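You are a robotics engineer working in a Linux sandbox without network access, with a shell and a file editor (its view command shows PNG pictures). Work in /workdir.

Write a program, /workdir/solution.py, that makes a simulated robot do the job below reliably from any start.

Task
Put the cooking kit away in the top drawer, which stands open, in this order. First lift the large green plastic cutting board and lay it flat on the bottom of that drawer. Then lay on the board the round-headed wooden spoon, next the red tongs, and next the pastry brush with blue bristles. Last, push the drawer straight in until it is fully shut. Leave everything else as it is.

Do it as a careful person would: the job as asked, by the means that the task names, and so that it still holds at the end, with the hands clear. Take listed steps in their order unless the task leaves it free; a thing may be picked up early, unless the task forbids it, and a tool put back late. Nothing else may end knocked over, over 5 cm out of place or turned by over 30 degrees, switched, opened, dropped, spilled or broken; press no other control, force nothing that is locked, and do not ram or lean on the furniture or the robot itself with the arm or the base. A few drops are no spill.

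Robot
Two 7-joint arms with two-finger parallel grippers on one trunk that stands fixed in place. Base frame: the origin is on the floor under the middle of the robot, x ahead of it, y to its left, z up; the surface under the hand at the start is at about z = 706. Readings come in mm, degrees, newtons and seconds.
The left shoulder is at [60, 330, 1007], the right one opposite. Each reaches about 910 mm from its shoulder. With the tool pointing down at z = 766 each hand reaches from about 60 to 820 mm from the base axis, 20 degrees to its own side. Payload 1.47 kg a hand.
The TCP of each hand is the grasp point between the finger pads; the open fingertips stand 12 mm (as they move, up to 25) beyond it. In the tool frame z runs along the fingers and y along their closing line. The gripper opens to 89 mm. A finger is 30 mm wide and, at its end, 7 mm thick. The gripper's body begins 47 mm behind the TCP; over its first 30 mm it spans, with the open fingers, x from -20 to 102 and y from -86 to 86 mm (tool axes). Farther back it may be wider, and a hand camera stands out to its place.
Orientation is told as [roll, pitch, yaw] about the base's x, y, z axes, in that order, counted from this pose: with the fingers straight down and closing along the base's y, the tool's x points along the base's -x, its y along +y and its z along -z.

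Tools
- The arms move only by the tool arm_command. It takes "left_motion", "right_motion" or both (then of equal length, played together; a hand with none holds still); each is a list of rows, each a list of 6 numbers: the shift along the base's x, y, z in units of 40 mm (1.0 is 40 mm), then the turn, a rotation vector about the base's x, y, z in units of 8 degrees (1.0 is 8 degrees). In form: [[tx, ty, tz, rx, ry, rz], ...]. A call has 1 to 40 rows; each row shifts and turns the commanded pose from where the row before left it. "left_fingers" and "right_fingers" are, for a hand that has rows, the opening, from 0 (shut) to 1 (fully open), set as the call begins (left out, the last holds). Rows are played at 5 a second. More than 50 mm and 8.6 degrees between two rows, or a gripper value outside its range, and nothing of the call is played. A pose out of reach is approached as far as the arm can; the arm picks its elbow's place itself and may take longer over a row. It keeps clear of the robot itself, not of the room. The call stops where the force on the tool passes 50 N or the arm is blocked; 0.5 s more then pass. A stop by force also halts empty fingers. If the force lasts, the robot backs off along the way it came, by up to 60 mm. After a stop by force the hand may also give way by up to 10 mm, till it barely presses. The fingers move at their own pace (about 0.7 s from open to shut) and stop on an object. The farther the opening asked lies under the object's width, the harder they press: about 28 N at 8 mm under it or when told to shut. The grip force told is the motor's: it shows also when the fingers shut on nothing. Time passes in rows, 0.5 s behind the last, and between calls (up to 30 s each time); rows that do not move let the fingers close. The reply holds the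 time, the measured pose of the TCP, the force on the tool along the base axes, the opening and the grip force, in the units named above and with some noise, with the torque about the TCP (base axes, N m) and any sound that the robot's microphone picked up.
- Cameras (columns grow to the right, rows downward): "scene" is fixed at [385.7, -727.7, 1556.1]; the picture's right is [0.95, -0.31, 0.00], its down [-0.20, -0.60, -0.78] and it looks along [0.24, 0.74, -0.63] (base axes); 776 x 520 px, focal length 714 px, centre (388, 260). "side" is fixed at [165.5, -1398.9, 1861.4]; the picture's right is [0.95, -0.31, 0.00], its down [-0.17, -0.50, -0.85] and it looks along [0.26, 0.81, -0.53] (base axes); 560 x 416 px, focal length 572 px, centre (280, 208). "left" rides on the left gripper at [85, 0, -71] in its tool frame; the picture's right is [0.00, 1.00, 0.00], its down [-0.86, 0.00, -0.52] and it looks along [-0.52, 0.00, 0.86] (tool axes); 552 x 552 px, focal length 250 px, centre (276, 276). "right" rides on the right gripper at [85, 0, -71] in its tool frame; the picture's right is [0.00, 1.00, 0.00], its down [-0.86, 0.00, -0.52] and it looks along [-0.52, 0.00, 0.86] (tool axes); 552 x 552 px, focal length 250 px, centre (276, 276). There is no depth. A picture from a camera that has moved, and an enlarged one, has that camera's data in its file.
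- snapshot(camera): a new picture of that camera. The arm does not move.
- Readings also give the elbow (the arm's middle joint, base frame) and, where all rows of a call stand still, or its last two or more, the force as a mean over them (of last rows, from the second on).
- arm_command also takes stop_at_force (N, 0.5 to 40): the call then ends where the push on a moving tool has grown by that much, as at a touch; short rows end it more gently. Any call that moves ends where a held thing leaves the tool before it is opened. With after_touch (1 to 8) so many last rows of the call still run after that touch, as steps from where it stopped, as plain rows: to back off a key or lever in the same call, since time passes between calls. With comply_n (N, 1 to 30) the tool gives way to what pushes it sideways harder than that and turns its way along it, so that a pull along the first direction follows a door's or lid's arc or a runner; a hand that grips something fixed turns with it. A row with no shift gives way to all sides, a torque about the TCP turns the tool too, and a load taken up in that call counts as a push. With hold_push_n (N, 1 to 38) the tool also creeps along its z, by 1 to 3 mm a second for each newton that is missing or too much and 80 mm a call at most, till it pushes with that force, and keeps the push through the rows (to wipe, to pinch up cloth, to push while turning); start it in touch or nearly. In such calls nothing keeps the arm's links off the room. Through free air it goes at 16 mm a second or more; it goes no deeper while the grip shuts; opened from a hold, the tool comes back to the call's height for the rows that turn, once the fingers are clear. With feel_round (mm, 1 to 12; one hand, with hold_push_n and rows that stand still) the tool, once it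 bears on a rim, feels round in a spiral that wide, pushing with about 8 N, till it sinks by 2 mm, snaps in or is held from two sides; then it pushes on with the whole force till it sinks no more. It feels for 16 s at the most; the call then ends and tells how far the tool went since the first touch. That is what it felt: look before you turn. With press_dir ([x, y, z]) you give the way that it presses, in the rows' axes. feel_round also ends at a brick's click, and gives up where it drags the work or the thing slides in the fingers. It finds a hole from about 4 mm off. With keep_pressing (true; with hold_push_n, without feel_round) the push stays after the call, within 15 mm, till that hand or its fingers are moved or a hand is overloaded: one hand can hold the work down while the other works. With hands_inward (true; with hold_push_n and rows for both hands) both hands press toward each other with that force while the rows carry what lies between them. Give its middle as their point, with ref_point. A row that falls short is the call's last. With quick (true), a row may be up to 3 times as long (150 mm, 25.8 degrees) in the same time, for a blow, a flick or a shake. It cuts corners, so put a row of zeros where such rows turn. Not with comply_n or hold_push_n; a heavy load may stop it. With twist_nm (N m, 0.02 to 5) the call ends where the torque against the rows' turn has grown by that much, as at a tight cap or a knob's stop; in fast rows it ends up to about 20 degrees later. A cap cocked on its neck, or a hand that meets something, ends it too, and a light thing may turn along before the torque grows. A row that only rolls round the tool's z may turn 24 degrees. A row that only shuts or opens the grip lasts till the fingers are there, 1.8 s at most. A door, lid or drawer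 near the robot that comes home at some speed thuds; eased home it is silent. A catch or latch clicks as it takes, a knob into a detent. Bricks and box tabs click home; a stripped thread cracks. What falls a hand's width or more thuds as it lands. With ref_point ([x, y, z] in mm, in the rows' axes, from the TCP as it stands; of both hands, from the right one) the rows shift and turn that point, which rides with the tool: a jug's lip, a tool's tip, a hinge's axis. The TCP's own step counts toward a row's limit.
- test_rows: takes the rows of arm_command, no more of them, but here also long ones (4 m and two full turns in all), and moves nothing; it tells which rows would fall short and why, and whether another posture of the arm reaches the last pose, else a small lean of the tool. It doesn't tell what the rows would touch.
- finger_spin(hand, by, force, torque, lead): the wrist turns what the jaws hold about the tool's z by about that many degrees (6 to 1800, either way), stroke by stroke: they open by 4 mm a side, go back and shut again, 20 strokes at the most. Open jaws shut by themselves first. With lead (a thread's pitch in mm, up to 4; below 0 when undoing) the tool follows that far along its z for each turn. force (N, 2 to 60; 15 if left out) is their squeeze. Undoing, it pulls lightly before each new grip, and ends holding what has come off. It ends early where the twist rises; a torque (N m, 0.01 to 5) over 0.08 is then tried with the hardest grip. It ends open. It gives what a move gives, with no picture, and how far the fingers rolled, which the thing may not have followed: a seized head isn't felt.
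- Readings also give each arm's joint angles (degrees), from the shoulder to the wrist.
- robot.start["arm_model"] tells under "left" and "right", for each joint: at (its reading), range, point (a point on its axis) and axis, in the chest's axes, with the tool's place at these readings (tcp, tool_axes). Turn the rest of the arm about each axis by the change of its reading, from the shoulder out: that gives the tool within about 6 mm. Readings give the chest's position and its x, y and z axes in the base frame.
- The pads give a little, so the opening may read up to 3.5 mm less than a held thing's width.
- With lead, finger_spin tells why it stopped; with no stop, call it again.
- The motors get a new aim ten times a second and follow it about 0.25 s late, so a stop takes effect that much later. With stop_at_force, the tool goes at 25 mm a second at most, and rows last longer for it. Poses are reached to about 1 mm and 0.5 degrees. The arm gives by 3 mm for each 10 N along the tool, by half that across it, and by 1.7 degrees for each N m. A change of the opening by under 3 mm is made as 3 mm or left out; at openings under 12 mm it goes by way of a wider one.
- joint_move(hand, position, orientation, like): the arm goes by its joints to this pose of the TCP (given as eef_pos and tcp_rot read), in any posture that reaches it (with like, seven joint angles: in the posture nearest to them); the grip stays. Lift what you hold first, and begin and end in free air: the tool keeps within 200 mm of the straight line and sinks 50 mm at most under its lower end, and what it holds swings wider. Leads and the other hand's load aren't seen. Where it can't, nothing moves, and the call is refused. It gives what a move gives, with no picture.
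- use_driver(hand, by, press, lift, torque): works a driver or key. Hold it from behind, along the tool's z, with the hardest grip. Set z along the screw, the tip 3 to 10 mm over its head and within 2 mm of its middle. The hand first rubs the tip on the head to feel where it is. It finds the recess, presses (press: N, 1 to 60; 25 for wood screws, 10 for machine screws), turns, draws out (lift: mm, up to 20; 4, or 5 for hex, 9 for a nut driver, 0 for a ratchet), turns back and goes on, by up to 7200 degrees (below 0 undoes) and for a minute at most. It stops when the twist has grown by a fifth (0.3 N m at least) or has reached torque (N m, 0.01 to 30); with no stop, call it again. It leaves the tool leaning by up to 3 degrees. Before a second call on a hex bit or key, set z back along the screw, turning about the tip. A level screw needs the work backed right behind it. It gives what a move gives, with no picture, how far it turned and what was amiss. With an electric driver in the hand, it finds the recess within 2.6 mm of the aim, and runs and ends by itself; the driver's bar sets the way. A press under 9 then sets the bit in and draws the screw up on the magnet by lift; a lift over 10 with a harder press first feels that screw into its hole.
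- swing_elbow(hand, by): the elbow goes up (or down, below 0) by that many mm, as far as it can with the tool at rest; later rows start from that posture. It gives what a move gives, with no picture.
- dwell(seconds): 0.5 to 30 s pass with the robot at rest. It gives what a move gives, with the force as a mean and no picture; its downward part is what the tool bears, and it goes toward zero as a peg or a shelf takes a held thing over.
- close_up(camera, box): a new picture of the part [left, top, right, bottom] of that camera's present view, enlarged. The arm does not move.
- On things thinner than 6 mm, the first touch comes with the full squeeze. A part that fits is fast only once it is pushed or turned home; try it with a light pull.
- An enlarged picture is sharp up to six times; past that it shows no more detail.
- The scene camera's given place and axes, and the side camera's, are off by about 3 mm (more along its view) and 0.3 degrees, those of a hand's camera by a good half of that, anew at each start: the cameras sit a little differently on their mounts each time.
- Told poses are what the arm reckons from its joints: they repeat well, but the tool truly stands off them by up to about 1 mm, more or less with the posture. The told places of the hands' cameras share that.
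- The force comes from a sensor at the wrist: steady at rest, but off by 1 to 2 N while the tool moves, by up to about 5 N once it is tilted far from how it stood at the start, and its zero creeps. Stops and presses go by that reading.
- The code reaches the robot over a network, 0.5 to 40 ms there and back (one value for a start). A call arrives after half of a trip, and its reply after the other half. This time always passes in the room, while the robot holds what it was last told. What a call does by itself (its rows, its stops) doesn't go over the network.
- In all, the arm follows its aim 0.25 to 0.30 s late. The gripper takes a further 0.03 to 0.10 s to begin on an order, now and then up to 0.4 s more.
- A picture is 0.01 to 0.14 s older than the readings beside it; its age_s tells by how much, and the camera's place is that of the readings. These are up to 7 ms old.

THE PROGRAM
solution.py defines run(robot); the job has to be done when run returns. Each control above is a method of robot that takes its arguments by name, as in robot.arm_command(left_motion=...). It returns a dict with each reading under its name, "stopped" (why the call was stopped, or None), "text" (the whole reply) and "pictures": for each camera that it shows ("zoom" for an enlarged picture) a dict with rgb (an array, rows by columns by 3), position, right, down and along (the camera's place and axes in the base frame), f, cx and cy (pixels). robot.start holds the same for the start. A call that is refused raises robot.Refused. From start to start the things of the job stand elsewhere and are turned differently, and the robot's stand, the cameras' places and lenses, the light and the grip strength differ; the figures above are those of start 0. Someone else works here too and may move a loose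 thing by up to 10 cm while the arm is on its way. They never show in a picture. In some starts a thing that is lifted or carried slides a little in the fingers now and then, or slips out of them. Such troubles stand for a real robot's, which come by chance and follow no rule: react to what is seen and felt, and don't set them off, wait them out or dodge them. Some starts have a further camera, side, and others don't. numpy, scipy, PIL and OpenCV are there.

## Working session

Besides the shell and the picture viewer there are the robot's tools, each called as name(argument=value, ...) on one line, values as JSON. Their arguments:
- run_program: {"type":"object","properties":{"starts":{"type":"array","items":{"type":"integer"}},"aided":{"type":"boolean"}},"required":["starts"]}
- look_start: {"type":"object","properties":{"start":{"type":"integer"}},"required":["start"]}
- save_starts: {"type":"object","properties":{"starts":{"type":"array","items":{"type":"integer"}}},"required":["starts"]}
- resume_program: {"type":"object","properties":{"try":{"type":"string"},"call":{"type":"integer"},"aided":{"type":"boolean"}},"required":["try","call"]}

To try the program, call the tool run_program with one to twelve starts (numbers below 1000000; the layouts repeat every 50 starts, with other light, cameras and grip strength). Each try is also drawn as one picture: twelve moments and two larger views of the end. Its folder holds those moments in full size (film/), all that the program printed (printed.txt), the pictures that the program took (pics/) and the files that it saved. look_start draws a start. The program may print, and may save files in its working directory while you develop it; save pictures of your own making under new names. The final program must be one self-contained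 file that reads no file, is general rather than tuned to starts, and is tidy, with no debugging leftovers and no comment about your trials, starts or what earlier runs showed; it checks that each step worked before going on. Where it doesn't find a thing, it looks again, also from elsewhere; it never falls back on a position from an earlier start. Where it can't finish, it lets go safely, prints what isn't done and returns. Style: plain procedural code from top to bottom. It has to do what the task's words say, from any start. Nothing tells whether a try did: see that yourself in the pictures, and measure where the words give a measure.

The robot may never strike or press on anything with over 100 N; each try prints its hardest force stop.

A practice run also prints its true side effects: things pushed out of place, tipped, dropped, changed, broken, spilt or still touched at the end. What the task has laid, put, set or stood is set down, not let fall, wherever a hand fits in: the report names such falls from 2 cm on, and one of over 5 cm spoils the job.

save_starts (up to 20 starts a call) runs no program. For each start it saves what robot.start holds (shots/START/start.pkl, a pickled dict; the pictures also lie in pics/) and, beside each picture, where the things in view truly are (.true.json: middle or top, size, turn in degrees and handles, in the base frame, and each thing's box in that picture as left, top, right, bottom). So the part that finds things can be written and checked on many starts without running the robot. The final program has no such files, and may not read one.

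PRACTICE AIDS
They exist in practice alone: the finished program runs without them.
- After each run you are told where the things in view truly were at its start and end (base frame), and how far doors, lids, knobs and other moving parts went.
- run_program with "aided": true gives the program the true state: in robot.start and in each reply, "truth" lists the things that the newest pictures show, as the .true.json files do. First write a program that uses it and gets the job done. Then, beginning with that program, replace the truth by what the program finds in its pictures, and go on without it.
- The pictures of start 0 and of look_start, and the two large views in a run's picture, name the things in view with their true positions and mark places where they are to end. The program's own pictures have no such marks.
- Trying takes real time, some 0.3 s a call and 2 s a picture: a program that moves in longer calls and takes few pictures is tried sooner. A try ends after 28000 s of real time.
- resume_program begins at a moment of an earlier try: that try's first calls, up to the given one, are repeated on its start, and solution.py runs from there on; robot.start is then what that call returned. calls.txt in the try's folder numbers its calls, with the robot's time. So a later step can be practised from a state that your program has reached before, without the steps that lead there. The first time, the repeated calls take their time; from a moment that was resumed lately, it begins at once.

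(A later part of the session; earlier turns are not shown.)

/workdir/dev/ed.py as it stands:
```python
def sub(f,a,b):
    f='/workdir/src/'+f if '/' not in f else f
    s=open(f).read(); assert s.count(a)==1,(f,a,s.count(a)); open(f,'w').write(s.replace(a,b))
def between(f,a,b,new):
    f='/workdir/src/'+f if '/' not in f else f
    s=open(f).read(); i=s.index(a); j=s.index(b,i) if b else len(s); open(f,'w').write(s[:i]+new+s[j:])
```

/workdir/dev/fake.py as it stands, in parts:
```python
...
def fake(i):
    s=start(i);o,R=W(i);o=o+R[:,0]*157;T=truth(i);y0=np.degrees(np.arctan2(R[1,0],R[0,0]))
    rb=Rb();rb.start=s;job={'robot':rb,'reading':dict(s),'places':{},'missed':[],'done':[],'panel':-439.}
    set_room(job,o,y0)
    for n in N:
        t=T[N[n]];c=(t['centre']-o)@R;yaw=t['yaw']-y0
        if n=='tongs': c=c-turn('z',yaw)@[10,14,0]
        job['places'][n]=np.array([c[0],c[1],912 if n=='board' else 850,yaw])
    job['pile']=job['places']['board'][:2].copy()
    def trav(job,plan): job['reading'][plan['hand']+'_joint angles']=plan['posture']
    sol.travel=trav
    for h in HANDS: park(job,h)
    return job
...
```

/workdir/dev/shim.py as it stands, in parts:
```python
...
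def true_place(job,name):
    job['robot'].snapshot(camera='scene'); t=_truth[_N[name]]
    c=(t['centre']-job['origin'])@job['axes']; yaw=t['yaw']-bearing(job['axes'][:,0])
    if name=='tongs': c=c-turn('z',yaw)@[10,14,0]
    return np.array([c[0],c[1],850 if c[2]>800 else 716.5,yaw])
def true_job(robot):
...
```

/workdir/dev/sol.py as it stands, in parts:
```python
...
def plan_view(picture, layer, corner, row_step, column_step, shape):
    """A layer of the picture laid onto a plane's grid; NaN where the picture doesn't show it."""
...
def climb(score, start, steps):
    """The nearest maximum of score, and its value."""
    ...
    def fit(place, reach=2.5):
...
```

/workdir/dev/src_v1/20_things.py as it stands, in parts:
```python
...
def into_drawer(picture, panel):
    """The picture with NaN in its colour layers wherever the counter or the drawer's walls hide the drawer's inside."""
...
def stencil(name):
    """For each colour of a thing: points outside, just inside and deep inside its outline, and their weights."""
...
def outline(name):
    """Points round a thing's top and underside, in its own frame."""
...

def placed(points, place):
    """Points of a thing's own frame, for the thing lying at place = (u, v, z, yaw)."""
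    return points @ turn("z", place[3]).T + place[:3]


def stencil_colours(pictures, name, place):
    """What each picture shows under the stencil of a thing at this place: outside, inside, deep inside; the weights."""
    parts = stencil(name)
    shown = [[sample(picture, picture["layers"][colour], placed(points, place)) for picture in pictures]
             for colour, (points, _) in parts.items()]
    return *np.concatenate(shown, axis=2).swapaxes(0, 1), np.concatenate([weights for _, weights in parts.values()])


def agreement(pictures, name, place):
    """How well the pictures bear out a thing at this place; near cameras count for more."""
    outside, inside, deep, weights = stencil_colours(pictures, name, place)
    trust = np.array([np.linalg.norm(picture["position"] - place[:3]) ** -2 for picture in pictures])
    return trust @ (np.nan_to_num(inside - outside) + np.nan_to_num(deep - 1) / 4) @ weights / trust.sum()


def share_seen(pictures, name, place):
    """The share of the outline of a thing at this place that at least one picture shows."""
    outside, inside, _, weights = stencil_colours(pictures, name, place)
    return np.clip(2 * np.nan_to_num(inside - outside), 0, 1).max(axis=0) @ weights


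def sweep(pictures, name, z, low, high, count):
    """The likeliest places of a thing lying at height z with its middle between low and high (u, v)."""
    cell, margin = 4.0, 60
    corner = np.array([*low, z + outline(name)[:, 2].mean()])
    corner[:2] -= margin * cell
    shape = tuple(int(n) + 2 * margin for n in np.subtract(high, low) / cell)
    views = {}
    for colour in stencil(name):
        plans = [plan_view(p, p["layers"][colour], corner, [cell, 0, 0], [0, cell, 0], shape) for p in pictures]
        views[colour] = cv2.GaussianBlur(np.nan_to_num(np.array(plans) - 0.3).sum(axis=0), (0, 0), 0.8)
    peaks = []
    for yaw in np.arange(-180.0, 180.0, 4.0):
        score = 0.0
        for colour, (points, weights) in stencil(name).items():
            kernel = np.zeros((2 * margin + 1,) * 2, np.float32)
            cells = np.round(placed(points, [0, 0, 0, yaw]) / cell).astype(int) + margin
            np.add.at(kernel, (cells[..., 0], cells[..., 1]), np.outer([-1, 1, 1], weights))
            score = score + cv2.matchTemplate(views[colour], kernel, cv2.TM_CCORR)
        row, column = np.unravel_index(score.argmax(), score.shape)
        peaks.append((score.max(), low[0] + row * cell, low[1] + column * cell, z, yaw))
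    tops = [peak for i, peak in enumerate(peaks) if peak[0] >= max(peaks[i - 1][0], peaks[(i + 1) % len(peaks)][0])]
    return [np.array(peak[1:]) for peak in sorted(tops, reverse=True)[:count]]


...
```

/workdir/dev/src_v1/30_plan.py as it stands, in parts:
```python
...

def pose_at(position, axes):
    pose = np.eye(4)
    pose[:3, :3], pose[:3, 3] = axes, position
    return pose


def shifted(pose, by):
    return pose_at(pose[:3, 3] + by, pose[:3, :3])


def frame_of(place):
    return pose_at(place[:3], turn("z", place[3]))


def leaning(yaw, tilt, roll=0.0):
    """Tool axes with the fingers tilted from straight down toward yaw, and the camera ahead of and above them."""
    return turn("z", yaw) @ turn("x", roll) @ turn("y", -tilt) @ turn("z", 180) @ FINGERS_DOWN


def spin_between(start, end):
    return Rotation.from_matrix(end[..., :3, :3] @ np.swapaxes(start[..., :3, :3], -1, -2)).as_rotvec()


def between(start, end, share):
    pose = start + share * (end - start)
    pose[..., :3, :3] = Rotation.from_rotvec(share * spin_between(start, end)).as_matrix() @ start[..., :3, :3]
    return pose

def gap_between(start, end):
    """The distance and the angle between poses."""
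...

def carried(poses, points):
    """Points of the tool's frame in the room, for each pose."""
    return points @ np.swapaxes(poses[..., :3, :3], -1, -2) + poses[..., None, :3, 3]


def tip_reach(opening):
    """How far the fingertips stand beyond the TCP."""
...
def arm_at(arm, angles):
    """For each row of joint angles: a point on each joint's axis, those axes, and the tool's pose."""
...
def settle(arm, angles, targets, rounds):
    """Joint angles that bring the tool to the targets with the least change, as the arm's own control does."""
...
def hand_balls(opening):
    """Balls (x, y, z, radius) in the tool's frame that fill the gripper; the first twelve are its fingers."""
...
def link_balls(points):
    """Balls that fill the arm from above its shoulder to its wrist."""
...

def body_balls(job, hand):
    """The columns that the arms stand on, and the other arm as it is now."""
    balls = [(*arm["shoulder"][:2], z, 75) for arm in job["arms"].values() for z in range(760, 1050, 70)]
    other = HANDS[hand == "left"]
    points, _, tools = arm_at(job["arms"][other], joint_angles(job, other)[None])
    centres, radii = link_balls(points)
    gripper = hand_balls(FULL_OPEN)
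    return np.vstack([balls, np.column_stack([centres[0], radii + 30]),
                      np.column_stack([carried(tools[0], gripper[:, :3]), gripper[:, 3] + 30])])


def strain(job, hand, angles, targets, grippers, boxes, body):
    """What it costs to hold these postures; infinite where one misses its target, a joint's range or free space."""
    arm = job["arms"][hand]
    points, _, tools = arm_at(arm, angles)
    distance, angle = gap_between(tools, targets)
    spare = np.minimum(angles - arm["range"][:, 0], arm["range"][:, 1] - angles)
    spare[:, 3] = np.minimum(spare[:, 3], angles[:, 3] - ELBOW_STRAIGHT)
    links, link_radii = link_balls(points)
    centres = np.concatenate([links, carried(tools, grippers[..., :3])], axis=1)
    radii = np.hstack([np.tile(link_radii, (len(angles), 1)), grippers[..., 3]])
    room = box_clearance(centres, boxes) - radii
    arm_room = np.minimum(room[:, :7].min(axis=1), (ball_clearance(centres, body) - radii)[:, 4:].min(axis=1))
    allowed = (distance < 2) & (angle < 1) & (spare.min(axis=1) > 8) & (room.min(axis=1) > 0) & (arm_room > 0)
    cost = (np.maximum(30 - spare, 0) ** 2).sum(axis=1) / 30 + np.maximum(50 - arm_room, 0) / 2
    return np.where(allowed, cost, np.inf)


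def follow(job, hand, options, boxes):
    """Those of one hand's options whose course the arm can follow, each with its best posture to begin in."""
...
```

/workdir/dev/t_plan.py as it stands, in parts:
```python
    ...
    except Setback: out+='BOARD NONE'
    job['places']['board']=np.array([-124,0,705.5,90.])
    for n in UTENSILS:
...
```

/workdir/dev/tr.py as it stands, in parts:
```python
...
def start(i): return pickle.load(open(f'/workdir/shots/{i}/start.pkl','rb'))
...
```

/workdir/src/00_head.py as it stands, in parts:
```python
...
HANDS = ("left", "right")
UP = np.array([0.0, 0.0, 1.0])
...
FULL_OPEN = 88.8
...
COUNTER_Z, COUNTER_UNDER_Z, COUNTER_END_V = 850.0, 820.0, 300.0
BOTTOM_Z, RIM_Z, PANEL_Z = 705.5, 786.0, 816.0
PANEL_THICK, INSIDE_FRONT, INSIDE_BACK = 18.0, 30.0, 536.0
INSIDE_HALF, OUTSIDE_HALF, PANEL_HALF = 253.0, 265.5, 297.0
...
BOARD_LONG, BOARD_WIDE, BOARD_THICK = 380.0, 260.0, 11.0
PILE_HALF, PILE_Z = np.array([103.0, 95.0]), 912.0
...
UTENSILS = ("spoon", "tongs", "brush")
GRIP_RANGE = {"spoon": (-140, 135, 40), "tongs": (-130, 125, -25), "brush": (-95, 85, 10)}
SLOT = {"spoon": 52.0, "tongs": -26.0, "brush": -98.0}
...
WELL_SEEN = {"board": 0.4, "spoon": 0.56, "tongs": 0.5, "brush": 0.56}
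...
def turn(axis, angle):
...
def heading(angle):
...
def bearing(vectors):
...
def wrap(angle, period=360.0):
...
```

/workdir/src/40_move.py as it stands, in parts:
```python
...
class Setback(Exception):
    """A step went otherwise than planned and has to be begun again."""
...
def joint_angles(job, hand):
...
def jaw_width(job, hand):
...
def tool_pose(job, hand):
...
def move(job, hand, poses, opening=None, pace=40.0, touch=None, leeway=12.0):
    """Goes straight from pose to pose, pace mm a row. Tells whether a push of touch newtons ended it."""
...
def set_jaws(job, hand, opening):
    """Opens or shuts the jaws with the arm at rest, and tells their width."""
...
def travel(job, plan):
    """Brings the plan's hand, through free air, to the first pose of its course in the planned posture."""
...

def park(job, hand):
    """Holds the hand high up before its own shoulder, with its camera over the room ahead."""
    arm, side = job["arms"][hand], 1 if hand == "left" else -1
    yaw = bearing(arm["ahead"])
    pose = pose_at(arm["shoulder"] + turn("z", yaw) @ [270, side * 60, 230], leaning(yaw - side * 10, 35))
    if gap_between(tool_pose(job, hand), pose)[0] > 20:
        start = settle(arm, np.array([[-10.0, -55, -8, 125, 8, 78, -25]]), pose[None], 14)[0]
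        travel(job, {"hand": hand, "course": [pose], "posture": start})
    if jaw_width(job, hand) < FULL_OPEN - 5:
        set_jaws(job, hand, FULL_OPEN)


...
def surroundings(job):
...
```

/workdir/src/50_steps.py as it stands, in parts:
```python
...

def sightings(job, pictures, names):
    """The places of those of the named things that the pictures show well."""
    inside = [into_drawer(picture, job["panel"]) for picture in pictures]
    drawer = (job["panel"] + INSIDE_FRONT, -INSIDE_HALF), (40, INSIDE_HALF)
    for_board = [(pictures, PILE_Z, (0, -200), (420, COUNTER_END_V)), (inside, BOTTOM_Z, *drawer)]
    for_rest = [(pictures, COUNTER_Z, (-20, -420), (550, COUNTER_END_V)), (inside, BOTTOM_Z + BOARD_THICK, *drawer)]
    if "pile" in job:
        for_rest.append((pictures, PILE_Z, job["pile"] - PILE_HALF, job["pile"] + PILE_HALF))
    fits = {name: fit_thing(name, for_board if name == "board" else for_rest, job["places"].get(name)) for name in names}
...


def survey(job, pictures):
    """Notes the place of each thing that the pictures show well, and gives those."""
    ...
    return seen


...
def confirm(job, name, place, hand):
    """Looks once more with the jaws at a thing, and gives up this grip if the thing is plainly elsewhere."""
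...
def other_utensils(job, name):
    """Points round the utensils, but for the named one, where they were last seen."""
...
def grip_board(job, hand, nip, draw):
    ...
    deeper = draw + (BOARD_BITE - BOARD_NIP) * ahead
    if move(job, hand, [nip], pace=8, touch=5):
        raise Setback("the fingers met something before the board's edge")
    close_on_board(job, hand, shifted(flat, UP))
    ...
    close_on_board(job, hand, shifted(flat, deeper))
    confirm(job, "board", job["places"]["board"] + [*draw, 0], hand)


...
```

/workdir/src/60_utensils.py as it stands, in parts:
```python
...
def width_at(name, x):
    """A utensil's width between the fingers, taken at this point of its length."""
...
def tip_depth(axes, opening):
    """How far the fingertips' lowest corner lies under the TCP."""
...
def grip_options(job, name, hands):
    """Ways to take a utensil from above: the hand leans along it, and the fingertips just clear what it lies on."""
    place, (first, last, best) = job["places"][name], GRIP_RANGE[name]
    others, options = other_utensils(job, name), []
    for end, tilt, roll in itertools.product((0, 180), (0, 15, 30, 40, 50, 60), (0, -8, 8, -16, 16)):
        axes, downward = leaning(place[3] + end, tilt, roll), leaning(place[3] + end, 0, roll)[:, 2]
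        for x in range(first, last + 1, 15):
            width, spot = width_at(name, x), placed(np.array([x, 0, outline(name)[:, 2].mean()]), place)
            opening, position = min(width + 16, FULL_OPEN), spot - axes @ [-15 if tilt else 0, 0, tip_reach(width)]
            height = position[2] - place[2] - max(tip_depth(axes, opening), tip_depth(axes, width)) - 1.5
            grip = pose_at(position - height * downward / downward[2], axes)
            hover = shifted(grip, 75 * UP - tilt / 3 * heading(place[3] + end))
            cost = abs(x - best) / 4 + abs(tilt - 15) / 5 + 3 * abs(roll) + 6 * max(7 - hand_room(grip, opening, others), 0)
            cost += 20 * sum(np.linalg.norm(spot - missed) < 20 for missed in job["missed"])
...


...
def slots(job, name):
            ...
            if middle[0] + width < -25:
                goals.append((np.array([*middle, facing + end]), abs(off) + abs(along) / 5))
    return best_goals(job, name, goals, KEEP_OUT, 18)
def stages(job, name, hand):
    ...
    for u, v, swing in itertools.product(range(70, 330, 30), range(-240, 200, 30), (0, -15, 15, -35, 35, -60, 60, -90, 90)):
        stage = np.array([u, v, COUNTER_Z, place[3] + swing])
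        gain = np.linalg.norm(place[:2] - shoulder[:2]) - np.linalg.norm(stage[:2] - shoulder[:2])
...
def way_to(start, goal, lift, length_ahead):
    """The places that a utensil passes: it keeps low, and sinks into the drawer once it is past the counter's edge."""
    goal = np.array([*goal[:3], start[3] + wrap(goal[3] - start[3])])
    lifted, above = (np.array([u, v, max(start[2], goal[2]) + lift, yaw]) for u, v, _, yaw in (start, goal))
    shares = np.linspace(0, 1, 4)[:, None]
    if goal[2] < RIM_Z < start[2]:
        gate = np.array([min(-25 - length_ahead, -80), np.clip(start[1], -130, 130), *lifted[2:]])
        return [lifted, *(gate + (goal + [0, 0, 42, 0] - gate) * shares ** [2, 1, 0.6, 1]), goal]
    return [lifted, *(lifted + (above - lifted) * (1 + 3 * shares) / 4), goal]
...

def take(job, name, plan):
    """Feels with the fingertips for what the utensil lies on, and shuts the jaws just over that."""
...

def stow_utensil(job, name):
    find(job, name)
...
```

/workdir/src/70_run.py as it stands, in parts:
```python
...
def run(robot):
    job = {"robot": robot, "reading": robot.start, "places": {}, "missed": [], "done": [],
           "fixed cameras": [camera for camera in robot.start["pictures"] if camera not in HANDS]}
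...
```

```bash
cd /workdir; cp -r src dev/src_ctx4; cd dev; python3 - <<'E'
from ed import *
# --- slope as a fifth entry of a place
between('20_things.py','def placed(','def stencil_colours','''def frame_of(place):
    """The frame of a thing at a place: u, v and z of its underside's middle, its yaw, and the slope along u of its bed."""
    return pose_at(place[:3], turn("zy", [place[3], -place[4]]))


def placed(points, place):
    """Points of a thing's own frame, for the thing lying at this place."""
    return carried(frame_of(place), points)


def lying(z, along, v, yaw, slope=0.0):
    """A place on the plane that has the height z at the counter's edge and rises at this slope."""
    run, rise, _ = along * heading(slope)
    return np.array([run, v, z + rise, yaw, slope])


''')
between('20_things.py','def agreement(','def share_seen','''def agreement(pictures, name, place, power=-2):
    """How well the pictures bear out a thing at this place; each counts by this power of its camera's distance."""
    outside, inside, deep, weights = stencil_colours(pictures, name, place)
    trust = np.array([np.linalg.norm(picture["position"] - place[:3]) ** power for picture in pictures])
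    return trust @ (np.nan_to_num(inside - outside) + np.nan_to_num(deep - 1) / 4) @ weights / trust.sum()


''')
between('20_things.py','def sweep(',None,'''def sweep(name, pictures, z, slope, low, high):
    """The likeliest (along, v, yaw) of a thing lying on a plane with its middle between low and high."""
    cell, margin = 4.0, 60
    plane = frame_of(lying(z, 0, 0, 0, slope))
    corner = carried(plane, np.array([[low[0] - margin * cell, low[1] - margin * cell, outline(name)[:, 2].mean()]]))[0]
    shape = tuple(int(n) + 2 * margin for n in np.subtract(high, low) / cell)
    views = {}
    for colour in stencil(name):
        plans = [plan_view(p, p["layers"][colour], corner, *(cell * plane[:3, :2].T), shape) for p in pictures]
        views[colour] = cv2.GaussianBlur(np.nan_to_num(np.array(plans) - 0.3).sum(axis=0), (0, 0), 0.8)
    peaks = []
    for yaw in np.arange(-180.0, 180.0, 4.0):
        score = 0.0
        for colour, (points, weights) in stencil(name).items():
            kernel = np.zeros((2 * margin + 1,) * 2, np.float32)
            cells = np.round(points @ turn("z", yaw).T / cell).astype(int) + margin
            np.add.at(kernel, (cells[..., 0], cells[..., 1]), np.outer([-1, 1, 1], weights))
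            score = score + cv2.matchTemplate(views[colour], kernel, cv2.TM_CCORR)
        row, column = np.unravel_index(score.argmax(), score.shape)
        peaks.append((score.max(), low[0] + row * cell, low[1] + column * cell, yaw))
    tops = [peak for i, peak in enumerate(peaks) if peak[0] >= max(peaks[i - 1][0], peaks[(i + 1) % len(peaks)][0])]
    return [peak[1:] for peak in sorted(tops, reverse=True)[:3]]


def fit_thing(name, beds, last):
    """The place of a thing on one of the beds (pictures, z, slope, low, high), and the share of it that is seen."""
    fits = [(-np.inf, None, 0.0)]
    for pictures, z, slope, low, high in beds:
        guesses = [[*guess, slope] if slope else guess for guess in sweep(name, pictures, z, slope, low, high)]
        guesses += [last[[0, 1, 3]]] if last is not None and last[2] == z and not slope else []
        climbs = [climb(lambda x: agreement(pictures, name, lying(z, *x)), g, [4, 4, 2, 2][:len(g)]) for g in guesses]
        best = max(climbs, key=lambda fit: fit[1])[0]
        if (best[:2] > low).all() and (best[:2] < high).all():
            place = lying(z, *best)
            share = share_seen(pictures, name, place)
            fits.append((share + agreement(pictures, name, place, 0) - 0.1 * bool(slope), place, share))
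    return max(fits, key=lambda fit: fit[0])[1:]
''')
sub('30_plan.py','''def frame_of(place):
    return pose_at(place[:3], turn("z", place[3]))


''','')
sub('30_plan.py','''def pose_at(position, axes):
    pose = np.eye(4)
    pose[:3, :3], pose[:3, 3] = axes, position
    return pose


''','')
sub('30_plan.py','''def carried(poses, points):
    """Points of the tool's frame in the room, for each pose."""
    return points @ np.swapaxes(poses[..., :3, :3], -1, -2) + poses[..., None, :3, 3]


''','')
s=open('/workdir/src/00_head.py').read()
s+='''

def pose_at(position, axes):
    pose = np.eye(4)
    pose[:3, :3], pose[:3, 3] = axes, position
    return pose


def carried(poses, points):
    """Points of a posed frame in the room, for each pose."""
    return points @ np.swapaxes(poses[..., :3, :3], -1, -2) + poses[..., None, :3, 3]
'''
open('/workdir/src/00_head.py','w').write(s)
# --- parked posture
between('30_plan.py','def body_balls','def strain','''def parking(job, hand):
    """A plan that holds the hand high up before its own shoulder, with its camera over the room ahead."""
    arm, side = job["arms"][hand], 1 if hand == "left" else -1
    yaw = bearing(arm["ahead"])
    pose = pose_at(arm["shoulder"] + turn("z", yaw) @ [270, side * 60, 230], leaning(yaw - side * 10, 35))
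    posture = settle(arm, np.array([[-10.0, -55, -8, 125, 8, 78, -25]]), pose[None], 14)[0]
    return {"hand": hand, "course": [pose], "posture": posture}


def body_balls(job, hand):
    """The columns that the arms stand on, and the other arm, parked."""
    balls = [(*arm["shoulder"][:2], z, 75) for arm in job["arms"].values() for z in range(760, 1050, 70)]
    other = HANDS[hand == "left"]
    points, _, tools = arm_at(job["arms"][other], parking(job, other)["posture"][None])
    centres, radii = link_balls(points)
    gripper = hand_balls(FULL_OPEN)
    return np.vstack([balls, np.column_stack([centres[0], radii + 30]),
                      np.column_stack([carried(tools[0], gripper[:, :3]), gripper[:, 3] + 30])])


''')
sub('30_plan.py','''    return np.where(allowed, cost, np.inf)''','''    wrist_straight = np.maximum(25 - np.abs(angles[:, 5]), 0)
    return np.where(allowed, cost + wrist_straight, np.inf)''')
between('40_move.py','def park(','    if jaw_width(job, hand) < FULL_OPEN - 5','''def park(job, hand):
    plan = parking(job, hand)
    if gap_between(tool_pose(job, hand), plan["course"][0])[0] > 20:
        travel(job, plan)
''')
between('50_steps.py','def sightings','def survey','''def beds(job, pictures, name):
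    """The planes that a thing may lie on; one that has left the hand on its way may lean on the counter's edge."""
    inside = [into_drawer(picture, job["panel"]) for picture in pictures]
    drawer = (job["panel"] + INSIDE_FRONT, -INSIDE_HALF), (40, INSIDE_HALF)
    if name == "board":
        planes = [(pictures, PILE_Z, 0, (0, -200), (420, COUNTER_END_V)), (inside, BOTTOM_Z, 0, *drawer)]
    else:
        planes = [(pictures, COUNTER_Z, 0, (-20, -420), (550, COUNTER_END_V)), (inside, BOTTOM_Z + BOARD_THICK, 0, *drawer)]
    if name != "board" and "pile" in job:
        planes.append((pictures, PILE_Z, 0, job["pile"] - PILE_HALF, job["pile"] + PILE_HALF))
    if name in job["lifted"]:
        planes += [(pictures, COUNTER_Z, slope, (-170, -INSIDE_HALF), (100, INSIDE_HALF)) for slope in (25, 35, 48)]
    return planes


def sightings(job, pictures, names):
    """The places of those of the named things that the pictures show well, or fairly well where they were before."""
    seen = {}
    for name in names:
        last = job["places"].get(name)
        place, share = fit_thing(name, beds(job, pictures, name), last)
        known = share > 0 and last is not None and np.abs(wrap(place - last)).max() < 15
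        if share > WELL_SEEN[name] * (0.7 if known else 1):
            seen[name] = place
    return seen


''')
sub('50_steps.py','job["places"]["board"] + [*draw, 0]','job["places"]["board"] + [*draw, 0, 0]')
sub('50_steps.py','''    if move(job, hand, [nip], pace=8, touch=5):
''','''    if move(job, hand, [nip], pace=8, touch=5) and gap_between(tool_pose(job, hand), nip)[0] > 6:
''')
sub('00_head.py','"spoon": (-140, 135, 40)','"spoon": (-140, 100, 40)')
# --- utensils
sub('60_utensils.py','''    place, (first, last, best) = job["places"][name], GRIP_RANGE[name]
    others, options = other_utensils(job, name), []
    for end, tilt, roll in itertools.product((0, 180), (0, 15, 30, 40, 50, 60), (0, -8, 8, -16, 16)):
        axes, downward = leaning(place[3] + end, tilt, roll), leaning(place[3] + end, 0, roll)[:, 2]
        for x in range(first, last + 1, 15):
            width, spot = width_at(name, x), placed(np.array([x, 0, outline(name)[:, 2].mean()]), place)
            opening, position = min(width + 16, FULL_OPEN), spot - axes @ [-15 if tilt else 0, 0, tip_reach(width)]
            height = position[2] - place[2] - max(tip_depth(axes, opening), tip_depth(axes, width)) - 1.5
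            grip = pose_at(position - height * downward / downward[2], axes)
            hover = shifted(grip, 75 * UP - tilt / 3 * heading(place[3] + end))
''','''    frame, (first, last, best) = frame_of(job["places"][name]), GRIP_RANGE[name]
    others, options = other_utensils(job, name), []
    for end, tilt, roll in itertools.product((0, 180), (0, 15, 30, 40, 50, 60), (0, -8, 8, -16, 16)):
        axes, downward = leaning(end, tilt, roll), leaning(end, 0, roll)[:, 2]
        for x in range(first, last + 1, 15):
            width, spot = width_at(name, x), np.array([x, 0, outline(name)[:, 2].mean()])
            opening, position = min(width + 16, FULL_OPEN), spot - axes @ [-15 if tilt else 0, 0, tip_reach(width)]
            height = position[2] - max(tip_depth(axes, opening), tip_depth(axes, width)) - 1.5
            grip, spot = frame @ pose_at(position - height * downward / downward[2], axes), (frame @ [*spot, 1])[:3]
            hover = shifted(grip, 75 * UP - tilt / 3 * frame[:3, :3] @ heading(end))
''')
sub('60_utensils.py','np.array([*middle, facing + end])','np.array([*middle, facing + end, 0])')
sub('60_utensils.py','stage = np.array([u, v, COUNTER_Z, place[3] + swing])','stage = lying(COUNTER_Z, u, v, place[3] + swing)')
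sub('60_utensils.py','''    goal = np.array([*goal[:3], start[3] + wrap(goal[3] - start[3])])
    lifted, above = (np.array([u, v, max(start[2], goal[2]) + lift, yaw]) for u, v, _, yaw in (start, goal))
''','''    goal = np.array([*goal[:3], start[3] + wrap(goal[3] - start[3]), 0])
    lifted, above = (np.array([*place[:2], max(start[2], goal[2]) + lift, *place[3:]]) for place in (start, goal))
''')
sub('60_utensils.py','(goal + [0, 0, 42, 0] - gate) * shares ** [2, 1, 0.6, 1]','(goal + [0, 0, 42, 0, 0] - gate) * shares ** [2, 1, 0.6, 1, 1]')
between('60_utensils.py','def take(','def stow_utensil','''def feel_for_bed(job, name, plan):
    """Lowers the fingertips till they touch what the utensil lies on, and takes them back just clear of it."""
    hand, grip = plan["hand"], plan["course"][2]
    if not move(job, hand, [shifted(grip, 4 * UP)], pace=6, touch=5):
        move(job, hand, [shifted(grip, -22 * UP)], pace=2, touch=4)
    pose = tool_pose(job, hand)
    if pose[2, 3] - tip_depth(grip[:3, :3], plan["opening"]) > job["places"][name][2] + 4:
        raise Setback(f"the fingers met something above the {name}")
    growth = tip_depth(grip[:3, :3], plan["width"]) - tip_depth(grip[:3, :3], plan["opening"])
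    move(job, hand, [shifted(grip, ((pose - grip)[2, 3] + growth + 0.7) * UP)], pace=2)


def take(job, name, plan):
    hand, (_, hover, grip, *_) = plan["hand"], plan["course"]
    job["missed"].append(plan["spot"])
    move(job, hand, [hover, shifted(grip, 35 * UP)], opening=plan["opening"], pace=15)
    if job["places"][name][4]:
        move(job, hand, [shifted(grip, -4 * UP)], pace=6, touch=5)
    else:
        feel_for_bed(job, name, plan)
    confirm(job, name, job["places"][name], hand)
    job["load"] = hand, [tool_pose(job, hand)], plan["opening"]
    job["lifted"].add(name)
    if set_jaws(job, hand, 0) < 5:
        raise Setback(f"the fingers missed the {name}")


def carry(job, name, plan):
    """Takes the utensil along its way, sets it down by touch, and leaves the open hand over it."""
    hand, (lifted, gate, *way, down, away) = plan["hand"], plan["course"][3:-1]
    job["load"][1].extend([lifted, gate, *way, down])
    move(job, hand, [lifted], pace=8)
    move(job, hand, [gate], pace=25)
    rest = dict(plan, course=[gate, *way, down], posture=joint_angles(job, hand))
    if not follow(job, hand, [rest], surroundings(job)):
        raise Setback(f"the {hand} arm has come into a posture from which it can't go on")
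    move(job, hand, way + [shifted(down, 14 * UP)], pace=25)
    move(job, hand, [shifted(down, -8 * UP)], pace=3, touch=4)
    set_jaws(job, hand, plan["opening"])
    del job["load"]
    job["places"][name], job["missed"] = plan["goal"], []
    job["lifted"].remove(name)
    move(job, hand, [shifted(down, 35 * UP)], pace=12)
    move(job, hand, [away])
    set_jaws(job, hand, FULL_OPEN)


''')
sub('70_run.py','"missed": [], "done": [],','"lifted": set(), "missed": [], "done": [],')
# dev
sub('/workdir/dev/fake.py',"912 if n=='board' else 850,yaw])","912 if n=='board' else 850,yaw,0])")
sub('/workdir/dev/fake.py',"'missed':[],","'missed':[],'lifted':set(),")
sub('/workdir/dev/t_plan.py',"705.5,90.]","705.5,90.,0]")
s=open('/workdir/dev/shim.py').read()
s=s.replace('"missed": [], "done": []','"missed": [], "lifted": set(), "done": []').replace("else 716.5,yaw])","else 716.5,yaw,0])").replace("    if t:\n        c=","    if t and pl is not None:\n        c=")
open('/workdir/dev/shim.py','w').write(s)
E
cd ..; ./mk; cd dev; export OMP_NUM_THREADS=1; (python3 t_plan.py 0 1 3 6 9 14 17 21 24 25 26 > /tmp/a.txt 2>&1 &  python3 t_plan.py 29 31 32 33 34 35 36 37 39 16 > /tmp/b.txt 2>&1; wait); cat /tmp/a.txt /tmp/b.txt
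```

```text
1291 solution.py
0 board l 23 (1s) | sp r x40 t30 l15 [-72   0  90] c23 (2s) | to r x-25 t15 l15 [-150    0  -90] c5 (2s) | br r x10 t15 l15 [-222    0   90] c4 (2s) | shut l 1
1 board r 23 (1s) | sp r x40 t40 l15 [-72   0 -90] c26 (1s) | to r x-25 t15 l15 [-150    0  -90] c8 (2s) | br r x40 t15 l15 [-222    0   90] c14 (2s) | shut r 2
3 board l 23 (1s) | sp r x25 t30 l15 [-72   0 -90] c27 (2s) | to r x-25 t15 l15 [-150    0  -90] c4 (2s) | br r x10 t15 l15 [-222    0  -90] c4 (2s) | shut r 2
6 board l 23 (1s) | sp r x40 t30 l15 [-72   0  90] c23 (2s) | to r x-25 t15 l15 [-150    0  -90] c5 (2s) | br r x-5 t15 l15 [-222    0  -90] c8 (2s) | shut l 1
9 board l 23 (1s) | sp r x40 t15 l15 [-72   0 -90] c18 (2s) | to r x-25 t15 l15 [-150    0  -90] c5 (2s) | br r x-5 t15 l15 [-222    0  -90] c8 (2s) | shut l 1
14 board l 23 (1s) | sp r x40 t41 l15 [-72   0 -90] c52 (2s) | to r x-70 t15 l15 [-150    0  -90] c17 (2s) | br r x-5 t15 l15 [-222    0  -90] c8 (2s) | shut l 1
17 board l 23 (1s) | sp r x70 t40 l15 [-84   0 -90] c56 (5s) | to r x-40 t15 l15 [-150    0  -90] c10 (2s) | br r x10 t15 l15 [-222    0  -90] c9 (2s) | shut r 1
21 board r 23 (1s) | sp r x40 t30 l15 [-72   0  90] c23 (2s) | to r x-25 t15 l15 [-150    0  -90] c4 (2s) | br r x10 t15 l15 [-222    0   90] c8 (2s) | shut l 1
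24 board l 23 (1s) | sp r x40 t40 l15 [-72   0 -90] c38 (2s) | to r x-25 t15 l15 [-150    0  -90] c5 (2s) | br r x10 t15 l15 [-222    0   90] c5 (2s) | shut l 1
25 board l 28 (1s) | sp l x-5 t40 l15 [-72   0  90] c39 (2s) | to l x-25 t40 l15 [-150    0   90] c11 (2s) | br r x10 t15 l15 [-222    0  -90] c11 (2s) | shut r 1
26 board l 23 (1s) | sp r x-35 t30 l15 [-72   0  90] c50 (3s) | to r x-40 t15 l15 [-150    0  -90] c11 (2s) | br r x10 t30 l15 [-222    0  -90] c8 (2s) | shut r 1
29 board l 23 (1s) | sp r x40 t40 l15 [-72   0 -90] c30 (2s) | to r x-25 t15 l15 [-150    0  -90] c5 (2s) | br r x-5 t15 l15 [-222    0  -90] c8 (2s) | shut l 1
31 board r 23 (1s) | sp r x40 t30 l15 [-72   0  90] c22 (2s) | to r x-25 t15 l15 [-150    0  -90] c4 (2s) | br r x-5 t15 l15 [-222    0  -90] c8 (2s) | shut l 1
32 board r 23 (1s) | sp r x40 t30 l15 [-72   0  90] c23 (2s) | to r x-25 t15 l15 [-150    0  -90] c4 (2s) | br r x-5 t15 l15 [-222    0  -90] c8 (2s) | shut l 1
33 board r 23 (1s) | sp r x-5 t40 l15 [-72  25  90] c45 (2s) | to r x-25 t15 l15 [-150    0  -90] c6 (2s) | br r x10 t15 l15 [-222    0  -90] c5 (2s) | shut r 0
34 board l 28 (1s) | sp l x40 t40 l15 [-84  25 -90] c48 (4s) | to r x-25 t30 l15 [-150    0   90] c24 (2s) | br r x10 t30 l15 [-222    0   90] c9 (2s) | shut r 1
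35 board r 23 (1s) | sp r x25 t40 l15 [-72   0 -90] c32 (2s) | tongs NONE | br r x10 t15 l15 [-222    0  -90] c4 (2s) | shut l 1
36 board l 28 (1s) | sp l x55 t15 l15 [-72   0 -90] c22 (2s) | to l x-10 t40 l15 [-150    0  -90] c18 (2s) | br r x10 t15 l15 [-222    0   90] c12 (2s) | shut r 1
37 board r 23 (1s) | sp r x40 t30 l15 [-72   0 -90] c31 (3s) | to r x-40 t15 l15 [-150    0  -90] c10 (2s) | br r x-5 t15 l15 [-222    0  -90] c9 (2s) | shut r 1
39 board l 23 (1s) | sp l x40 t40 l15 [-72   0  90] c33 (3s) | to r x-25 t30 l15 [-150    0  -90] c13 (2s) | br r x-35 t15 l15 [-222    0  -90] c17 (2s) | shut r 1
16 board l 23 (1s) | spoon NONE | to r x50 t50 l15 [-150    0  -90] c59 (2s) | br r x-5 t15 l15 [-222    0  -90] c9 (2s) | shut r 1
```

run_program(starts=[17,26,36,25,34,33,39,24], aided=true)

```text
start 17: the program ran to its end; ended at 455 s after 236 calls; force stops 0; side effects: none; picture: runs/024_start17/film.png
truly, at the start (base frame, mm): plastic board middle [870.0, 160.0, 917.0], turned -90.0 degrees; top linen unit drawer inside top [513.0, 51.0, 706.0], turned -90.0 degrees; wooden spoon middle [926.0, -24.0, 858.0], turned -175.0 degrees; tongs middle [825.0, -126.0, 865.0], turned 0.0 degrees; pastry brush middle [767.0, -245.0, 856.0], turned 23.0 degrees; top linen unit drawer middle [445.0, 51.0, 725.0], slid to 450.0 (shut 0.0, open 495.0)
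truly, at the end (base frame, mm): plastic board middle [997.0, 55.0, 711.0], turned -90.0 degrees; wooden spoon middle [1054.0, 62.0, 724.0], turned -88.0 degrees; tongs middle [991.0, 44.0, 731.0], turned -90.0 degrees; pastry brush middle [895.0, 62.0, 722.0], turned -88.0 degrees; top linen unit drawer middle [895.0, 51.0, 725.0], slid to 0.0 (shut 0.0, open 495.0)
truly, parts that move: top linen unit drawer slides from 0 (shut) to 495 (open) mm: 450 at the start, -0 to 450 on the way, 0 at the end; soap dispenser pump slides from 0 (shut) to 13 (open) mm: -0 at the start, -0 to -0 on the way, -0 at the end; second linen unit drawer slides from 0 (shut) to 495 (open) mm: 0 at the start, 0 to 0 on the way, 0 at the end; third linen unit drawer slides from 0 (shut) to 495 (open) mm: 0 at the start, 0 to 0 on the way, 0 at the end
Setback: stopped in row 2 (right hand): the held thing left the tool; the commanded pose is now the measured o
Setback: the fingers met something above the spoon.
Setback: stopped in row 11 (left hand): the held thing left the tool; the commanded pose is now the measured o
Setback: stopped in row 5 (right hand): the held thing left the tool; the commanded pose is now the measured o
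Setback: the fingers met something above the brush.

start 26: the program ran to its end; ended at 269 s after 128 calls; force stops 0; side effects: none; picture: runs/024_start26/film.png
truly, at the start (base frame, mm): plastic board middle [870.0, 160.0, 917.0], turned -90.0 degrees; top linen unit drawer inside top [513.0, 51.0, 706.0], turned -90.0 degrees; wooden spoon middle [860.0, -70.0, 858.0], turned 0.0 degrees; tongs middle [825.0, -125.0, 865.0], turned 0.0 degrees; pastry brush middle [775.0, -209.0, 857.0], turned -10.0 degrees; top linen unit drawer middle [445.0, 51.0, 725.0], slid to 450.0 (shut 0.0, open 495.0)
truly, at the end (base frame, mm): plastic board middle [1005.0, 53.0, 711.0], turned -90.0 degrees; wooden spoon middle [1048.0, 45.0, 724.0], turned 90.0 degrees; tongs middle [995.0, 34.0, 731.0], turned -90.0 degrees; pastry brush middle [909.0, 52.0, 722.0], turned -91.0 degrees; top linen unit drawer middle [895.0, 51.0, 725.0], slid to -0.0 (shut 0.0, open 495.0)
truly, parts that move: top linen unit drawer slides from 0 (shut) to 495 (open) mm: 450 at the start, -0 to 450 on the way, -0 at the end; second linen unit drawer slides from 0 (shut) to 495 (open) mm: 0 at the start, 0 to 0 on the way, 0 at the end; soap dispenser pump slides from 0 (shut) to 13 (open) mm: -0 at the start, -0 to -0 on the way, -0 at the end

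start 36: the program ran to its end; ended at 283 s after 141 calls; force stops 0; side effects: none; picture: runs/024_start36/film.png
truly, at the start (base frame, mm): plastic board middle [870.0, 260.0, 917.0], turned -90.0 degrees; top linen unit drawer inside top [513.0, 151.0, 706.0], turned -90.0 degrees; wooden spoon middle [800.0, 44.0, 858.0], turned 177.0 degrees; tongs middle [798.0, -32.0, 865.0], turned 178.0 degrees; pastry brush middle [767.0, -143.0, 856.0], turned -157.0 degrees; top linen unit drawer middle [446.0, 151.0, 725.0], slid to 450.0 (shut 0.0, open 495.0)
truly, at the end (base frame, mm): plastic board middle [998.0, 139.0, 711.0], turned -87.0 degrees; wooden spoon middle [1053.0, 137.0, 724.0], turned 92.0 degrees; tongs middle [977.0, 155.0, 731.0], turned -86.0 degrees; pastry brush middle [902.0, 134.0, 722.0], turned 93.0 degrees; top linen unit drawer middle [896.0, 151.0, 725.0], slid to -0.0 (shut 0.0, open 495.0)
truly, parts that move: top linen unit drawer slides from 0 (shut) to 495 (open) mm: 450 at the start, -0 to 450 on the way, -0 at the end; second linen unit drawer slides from 0 (shut) to 495 (open) mm: 0 at the start, 0 to 0 on the way, 0 at the end; third linen unit drawer slides from 0 (shut) to 495 (open) mm: 0 at the start, 0 to 0 on the way, 0 at the end
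Setback: stopped in row 27 (left hand): the held thing left the tool; the commanded pose is now the measured o
Setback: the tongs has moved.

start 25: the program ran to its end; ended at 310 s after 141 calls; force stops 0; side effects: none; picture: runs/024_start25/film.png
truly, at the start (base frame, mm): plastic board middle [870.0, 260.0, 917.0], turned -90.0 degrees; top linen unit drawer inside top [513.0, 151.0, 706.0], turned -90.0 degrees; wooden spoon middle [873.0, 79.0, 858.0], turned -5.0 degrees; tongs middle [825.0, -25.0, 865.0], turned 0.0 degrees; pastry brush middle [757.0, -152.0, 856.0], turned 13.0 degrees; top linen unit drawer middle [445.0, 151.0, 725.0], slid to 450.0 (shut 0.0, open 495.0)
truly, at the end (base frame, mm): plastic board middle [544.0, 151.0, 711.0], turned -90.0 degrees; top linen unit drawer inside top [513.0, 151.0, 706.0], turned -90.0 degrees; wooden spoon middle [890.0, 140.0, 858.0], turned -7.0 degrees; tongs middle [825.0, -25.0, 865.0], turned 0.0 degrees; pastry brush middle [757.0, -152.0, 856.0], turned 13.0 degrees; top linen unit drawer middle [446.0, 151.0, 725.0], slid to 449.8 (shut 0.0, open 495.0)
truly, parts that move: top linen unit drawer slides from 0 (shut) to 495 (open) mm: 450 at the start, 449.8 to 450 on the way, 449.8 at the end; second linen unit drawer slides from 0 (shut) to 495 (open) mm: 0 at the start, 0 to 0 on the way, 0 at the end
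Setback: the spoon has moved.
Setback: the spoon can't be taken from here.
Setback: the spoon can't be taken from here.
Setback: the spoon can't be taken from here.
Setback: the spoon can't be taken from here.
Setback: the spoon can't be taken from here.
Setback: the spoon can't be taken from here.
Setback: the spoon can't be taken from here.
Setback: the spoon can't be taken from here.
Setback: the spoon can't be taken from here.
Setback: the spoon can't be taken from here.
Setback: the spoon can't be taken from here.
Not done: lay the spoon on the board; lay the tongs on the board; lay the brush on the board; see that all lie

start 34: the program ran to its end; ended at 382 s after 187 calls; force stops 0; side effects: none; picture: runs/024_start34/film.png
truly, at the start (base frame, mm): plastic board middle [920.0, 210.0, 917.0], turned -90.0 degrees; top linen unit drawer inside top [563.0, 101.0, 706.0], turned -90.0 degrees; wooden spoon middle [889.0, 40.0, 858.0], turned -173.0 degrees; tongs middle [875.0, -76.0, 865.0], turned 0.0 degrees; pastry brush middle [799.0, -186.0, 856.0], turned -9.0 degrees; top linen unit drawer middle [496.0, 101.0, 725.0], slid to 450.0 (shut 0.0, open 495.0)
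truly, at the end (base frame, mm): plastic board middle [1047.0, 98.0, 711.0], turned -90.0 degrees; wooden spoon middle [1098.0, 103.0, 724.0], turned -90.0 degrees; tongs middle [1005.0, 108.0, 731.0], turned 89.0 degrees; pastry brush middle [947.0, 98.0, 722.0], turned -89.0 degrees; top linen unit drawer middle [946.0, 101.0, 725.0], slid to -0.0 (shut 0.0, open 495.0)
truly, parts that move: top linen unit drawer slides from 0 (shut) to 495 (open) mm: 450 at the start, -0 to 450 on the way, -0 at the end; soap dispenser pump slides from 0 (shut) to 13 (open) mm: -0 at the start, -0 to -0 on the way, -0 at the end; second linen unit drawer slides from 0 (shut) to 495 (open) mm: 0 at the start, 0 to 0 on the way, 0 at the end; third linen unit drawer slides from 0 (shut) to 495 (open) mm: 0 at the start, 0 to 0 on the way, 0 at the end
Setback: the fingers met something above the spoon.

start 33: the program ran to its end; ended at 288 s after 141 calls; force stops 0; side effects: none; picture: runs/024_start33/film.png
truly, at the start (base frame, mm): plastic board middle [941.0, -360.0, 917.0], turned -135.0 degrees; top linen unit drawer inside top [611.0, -185.0, 706.0], turned -135.0 degrees; wooden spoon middle [859.0, -577.0, 858.0], turned -44.0 degrees; tongs middle [707.0, -530.0, 865.0], turned -45.0 degrees; pastry brush middle [616.0, -535.0, 856.0], turned 137.0 degrees; top linen unit drawer middle [563.0, -137.0, 725.0], slid to 450.0 (shut 0.0, open 495.0); glass tumbler middle [515.0, -682.0, 901.0], turned -135.0 degrees; glass tumbler middle [459.0, -747.0, 901.0], turned -135.0 degrees
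truly, at the end (base frame, mm): plastic board middle [951.0, -533.0, 711.0], turned -135.0 degrees; wooden spoon middle [990.0, -574.0, 724.0], turned 45.0 degrees; tongs middle [938.0, -538.0, 731.0], turned -135.0 degrees; pastry brush middle [880.0, -465.0, 722.0], turned 45.0 degrees; top linen unit drawer middle [881.0, -456.0, 725.0], slid to -0.0 (shut 0.0, open 495.0)
truly, parts that move: top linen unit drawer slides from 0 (shut) to 495 (open) mm: 450 at the start, -0 to 450 on the way, -0 at the end; soap dispenser pump slides from 0 (shut) to 13 (open) mm: -0 at the start, -0 to -0 on the way, -0 at the end; second linen unit drawer slides from 0 (shut) to 495 (open) mm: 0 at the start, 0 to 0 on the way, 0 at the end; third linen unit drawer slides from 0 (shut) to 495 (open) mm: 0 at the start, 0 to 0 on the way, 0 at the end
Setback: stopped in row 6 (right hand): the held thing left the tool; the commanded pose is now the measured o

start 39: the program ran to its end; ended at 290 s after 136 calls; force stops 0; side effects: none; picture: runs/024_start39/film.png
truly, at the start (base frame, mm): plastic board middle [870.0, 160.0, 917.0], turned -90.0 degrees; top linen unit drawer inside top [513.0, 51.0, 706.0], turned -90.0 degrees; wooden spoon middle [865.0, -19.0, 858.0], turned 173.0 degrees; tongs middle [850.0, -168.0, 865.0], turned 2.0 degrees; pastry brush middle [751.0, -266.0, 856.0], turned 9.0 degrees; top linen unit drawer middle [445.0, 51.0, 725.0], slid to 450.0 (shut 0.0, open 495.0)
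truly, at the end (base frame, mm): plastic board middle [997.0, 51.0, 711.0], turned -90.0 degrees; wooden spoon middle [1049.0, 45.0, 724.0], turned 90.0 degrees; tongs middle [986.0, 12.0, 731.0], turned -89.0 degrees; pastry brush middle [900.0, 54.0, 722.0], turned -91.0 degrees; top linen unit drawer middle [895.0, 51.0, 725.0], slid to -0.0 (shut 0.0, open 495.0)
truly, parts that move: top linen unit drawer slides from 0 (shut) to 495 (open) mm: 450 at the start, -0 to 450 on the way, -0 at the end; soap dispenser pump slides from 0 (shut) to 13 (open) mm: -0 at the start, -0 to -0 on the way, -0 at the end; second linen unit drawer slides from 0 (shut) to 495 (open) mm: 0 at the start, 0 to 0 on the way, 0 at the end; third linen unit drawer slides from 0 (shut) to 495 (open) mm: 0 at the start, 0 to 0 on the way, 0 at the end
Setback: the fingers met something above the tongs.

start 24: the program ran to its end; ended at 288 s after 136 calls; force stops 0; side effects: none; picture: runs/024_start24/film.png
truly, at the start (base frame, mm): plastic board middle [870.0, 60.0, 917.0], turned -90.0 degrees; top linen unit drawer inside top [513.0, -49.0, 706.0], turned -90.0 degrees; wooden spoon middle [897.0, -111.0, 858.0], turned 170.0 degrees; tongs middle [825.0, -226.0, 865.0], turned 0.0 degrees; pastry brush middle [743.0, -335.0, 856.0], turned -155.0 degrees; top linen unit drawer middle [445.0, -49.0, 725.0], slid to 450.0 (shut 0.0, open 495.0)
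truly, at the end (base frame, mm): plastic board middle [999.0, -43.0, 711.0], turned -90.0 degrees; wooden spoon middle [1051.0, -50.0, 724.0], turned 90.0 degrees; tongs middle [988.0, -55.0, 731.0], turned -90.0 degrees; pastry brush middle [900.0, -46.0, 722.0], turned 90.0 degrees; top linen unit drawer middle [895.0, -49.0, 725.0], slid to -0.0 (shut 0.0, open 495.0)
truly, parts that move: top linen unit drawer slides from 0 (shut) to 495 (open) mm: 450 at the start, -0 to 450 on the way, -0 at the end; soap dispenser pump slides from 0 (shut) to 13 (open) mm: -0 at the start, -0 to -0 on the way, -0 at the end; second linen unit drawer slides from 0 (shut) to 495 (open) mm: 0 at the start, 0 to 0 on the way, 0 at the end; third linen unit drawer slides from 0 (shut) to 495 (open) mm: 0 at the start, 0 to 0 on the way, 0 at the end
Setback: the fingers met something above the brush.
```

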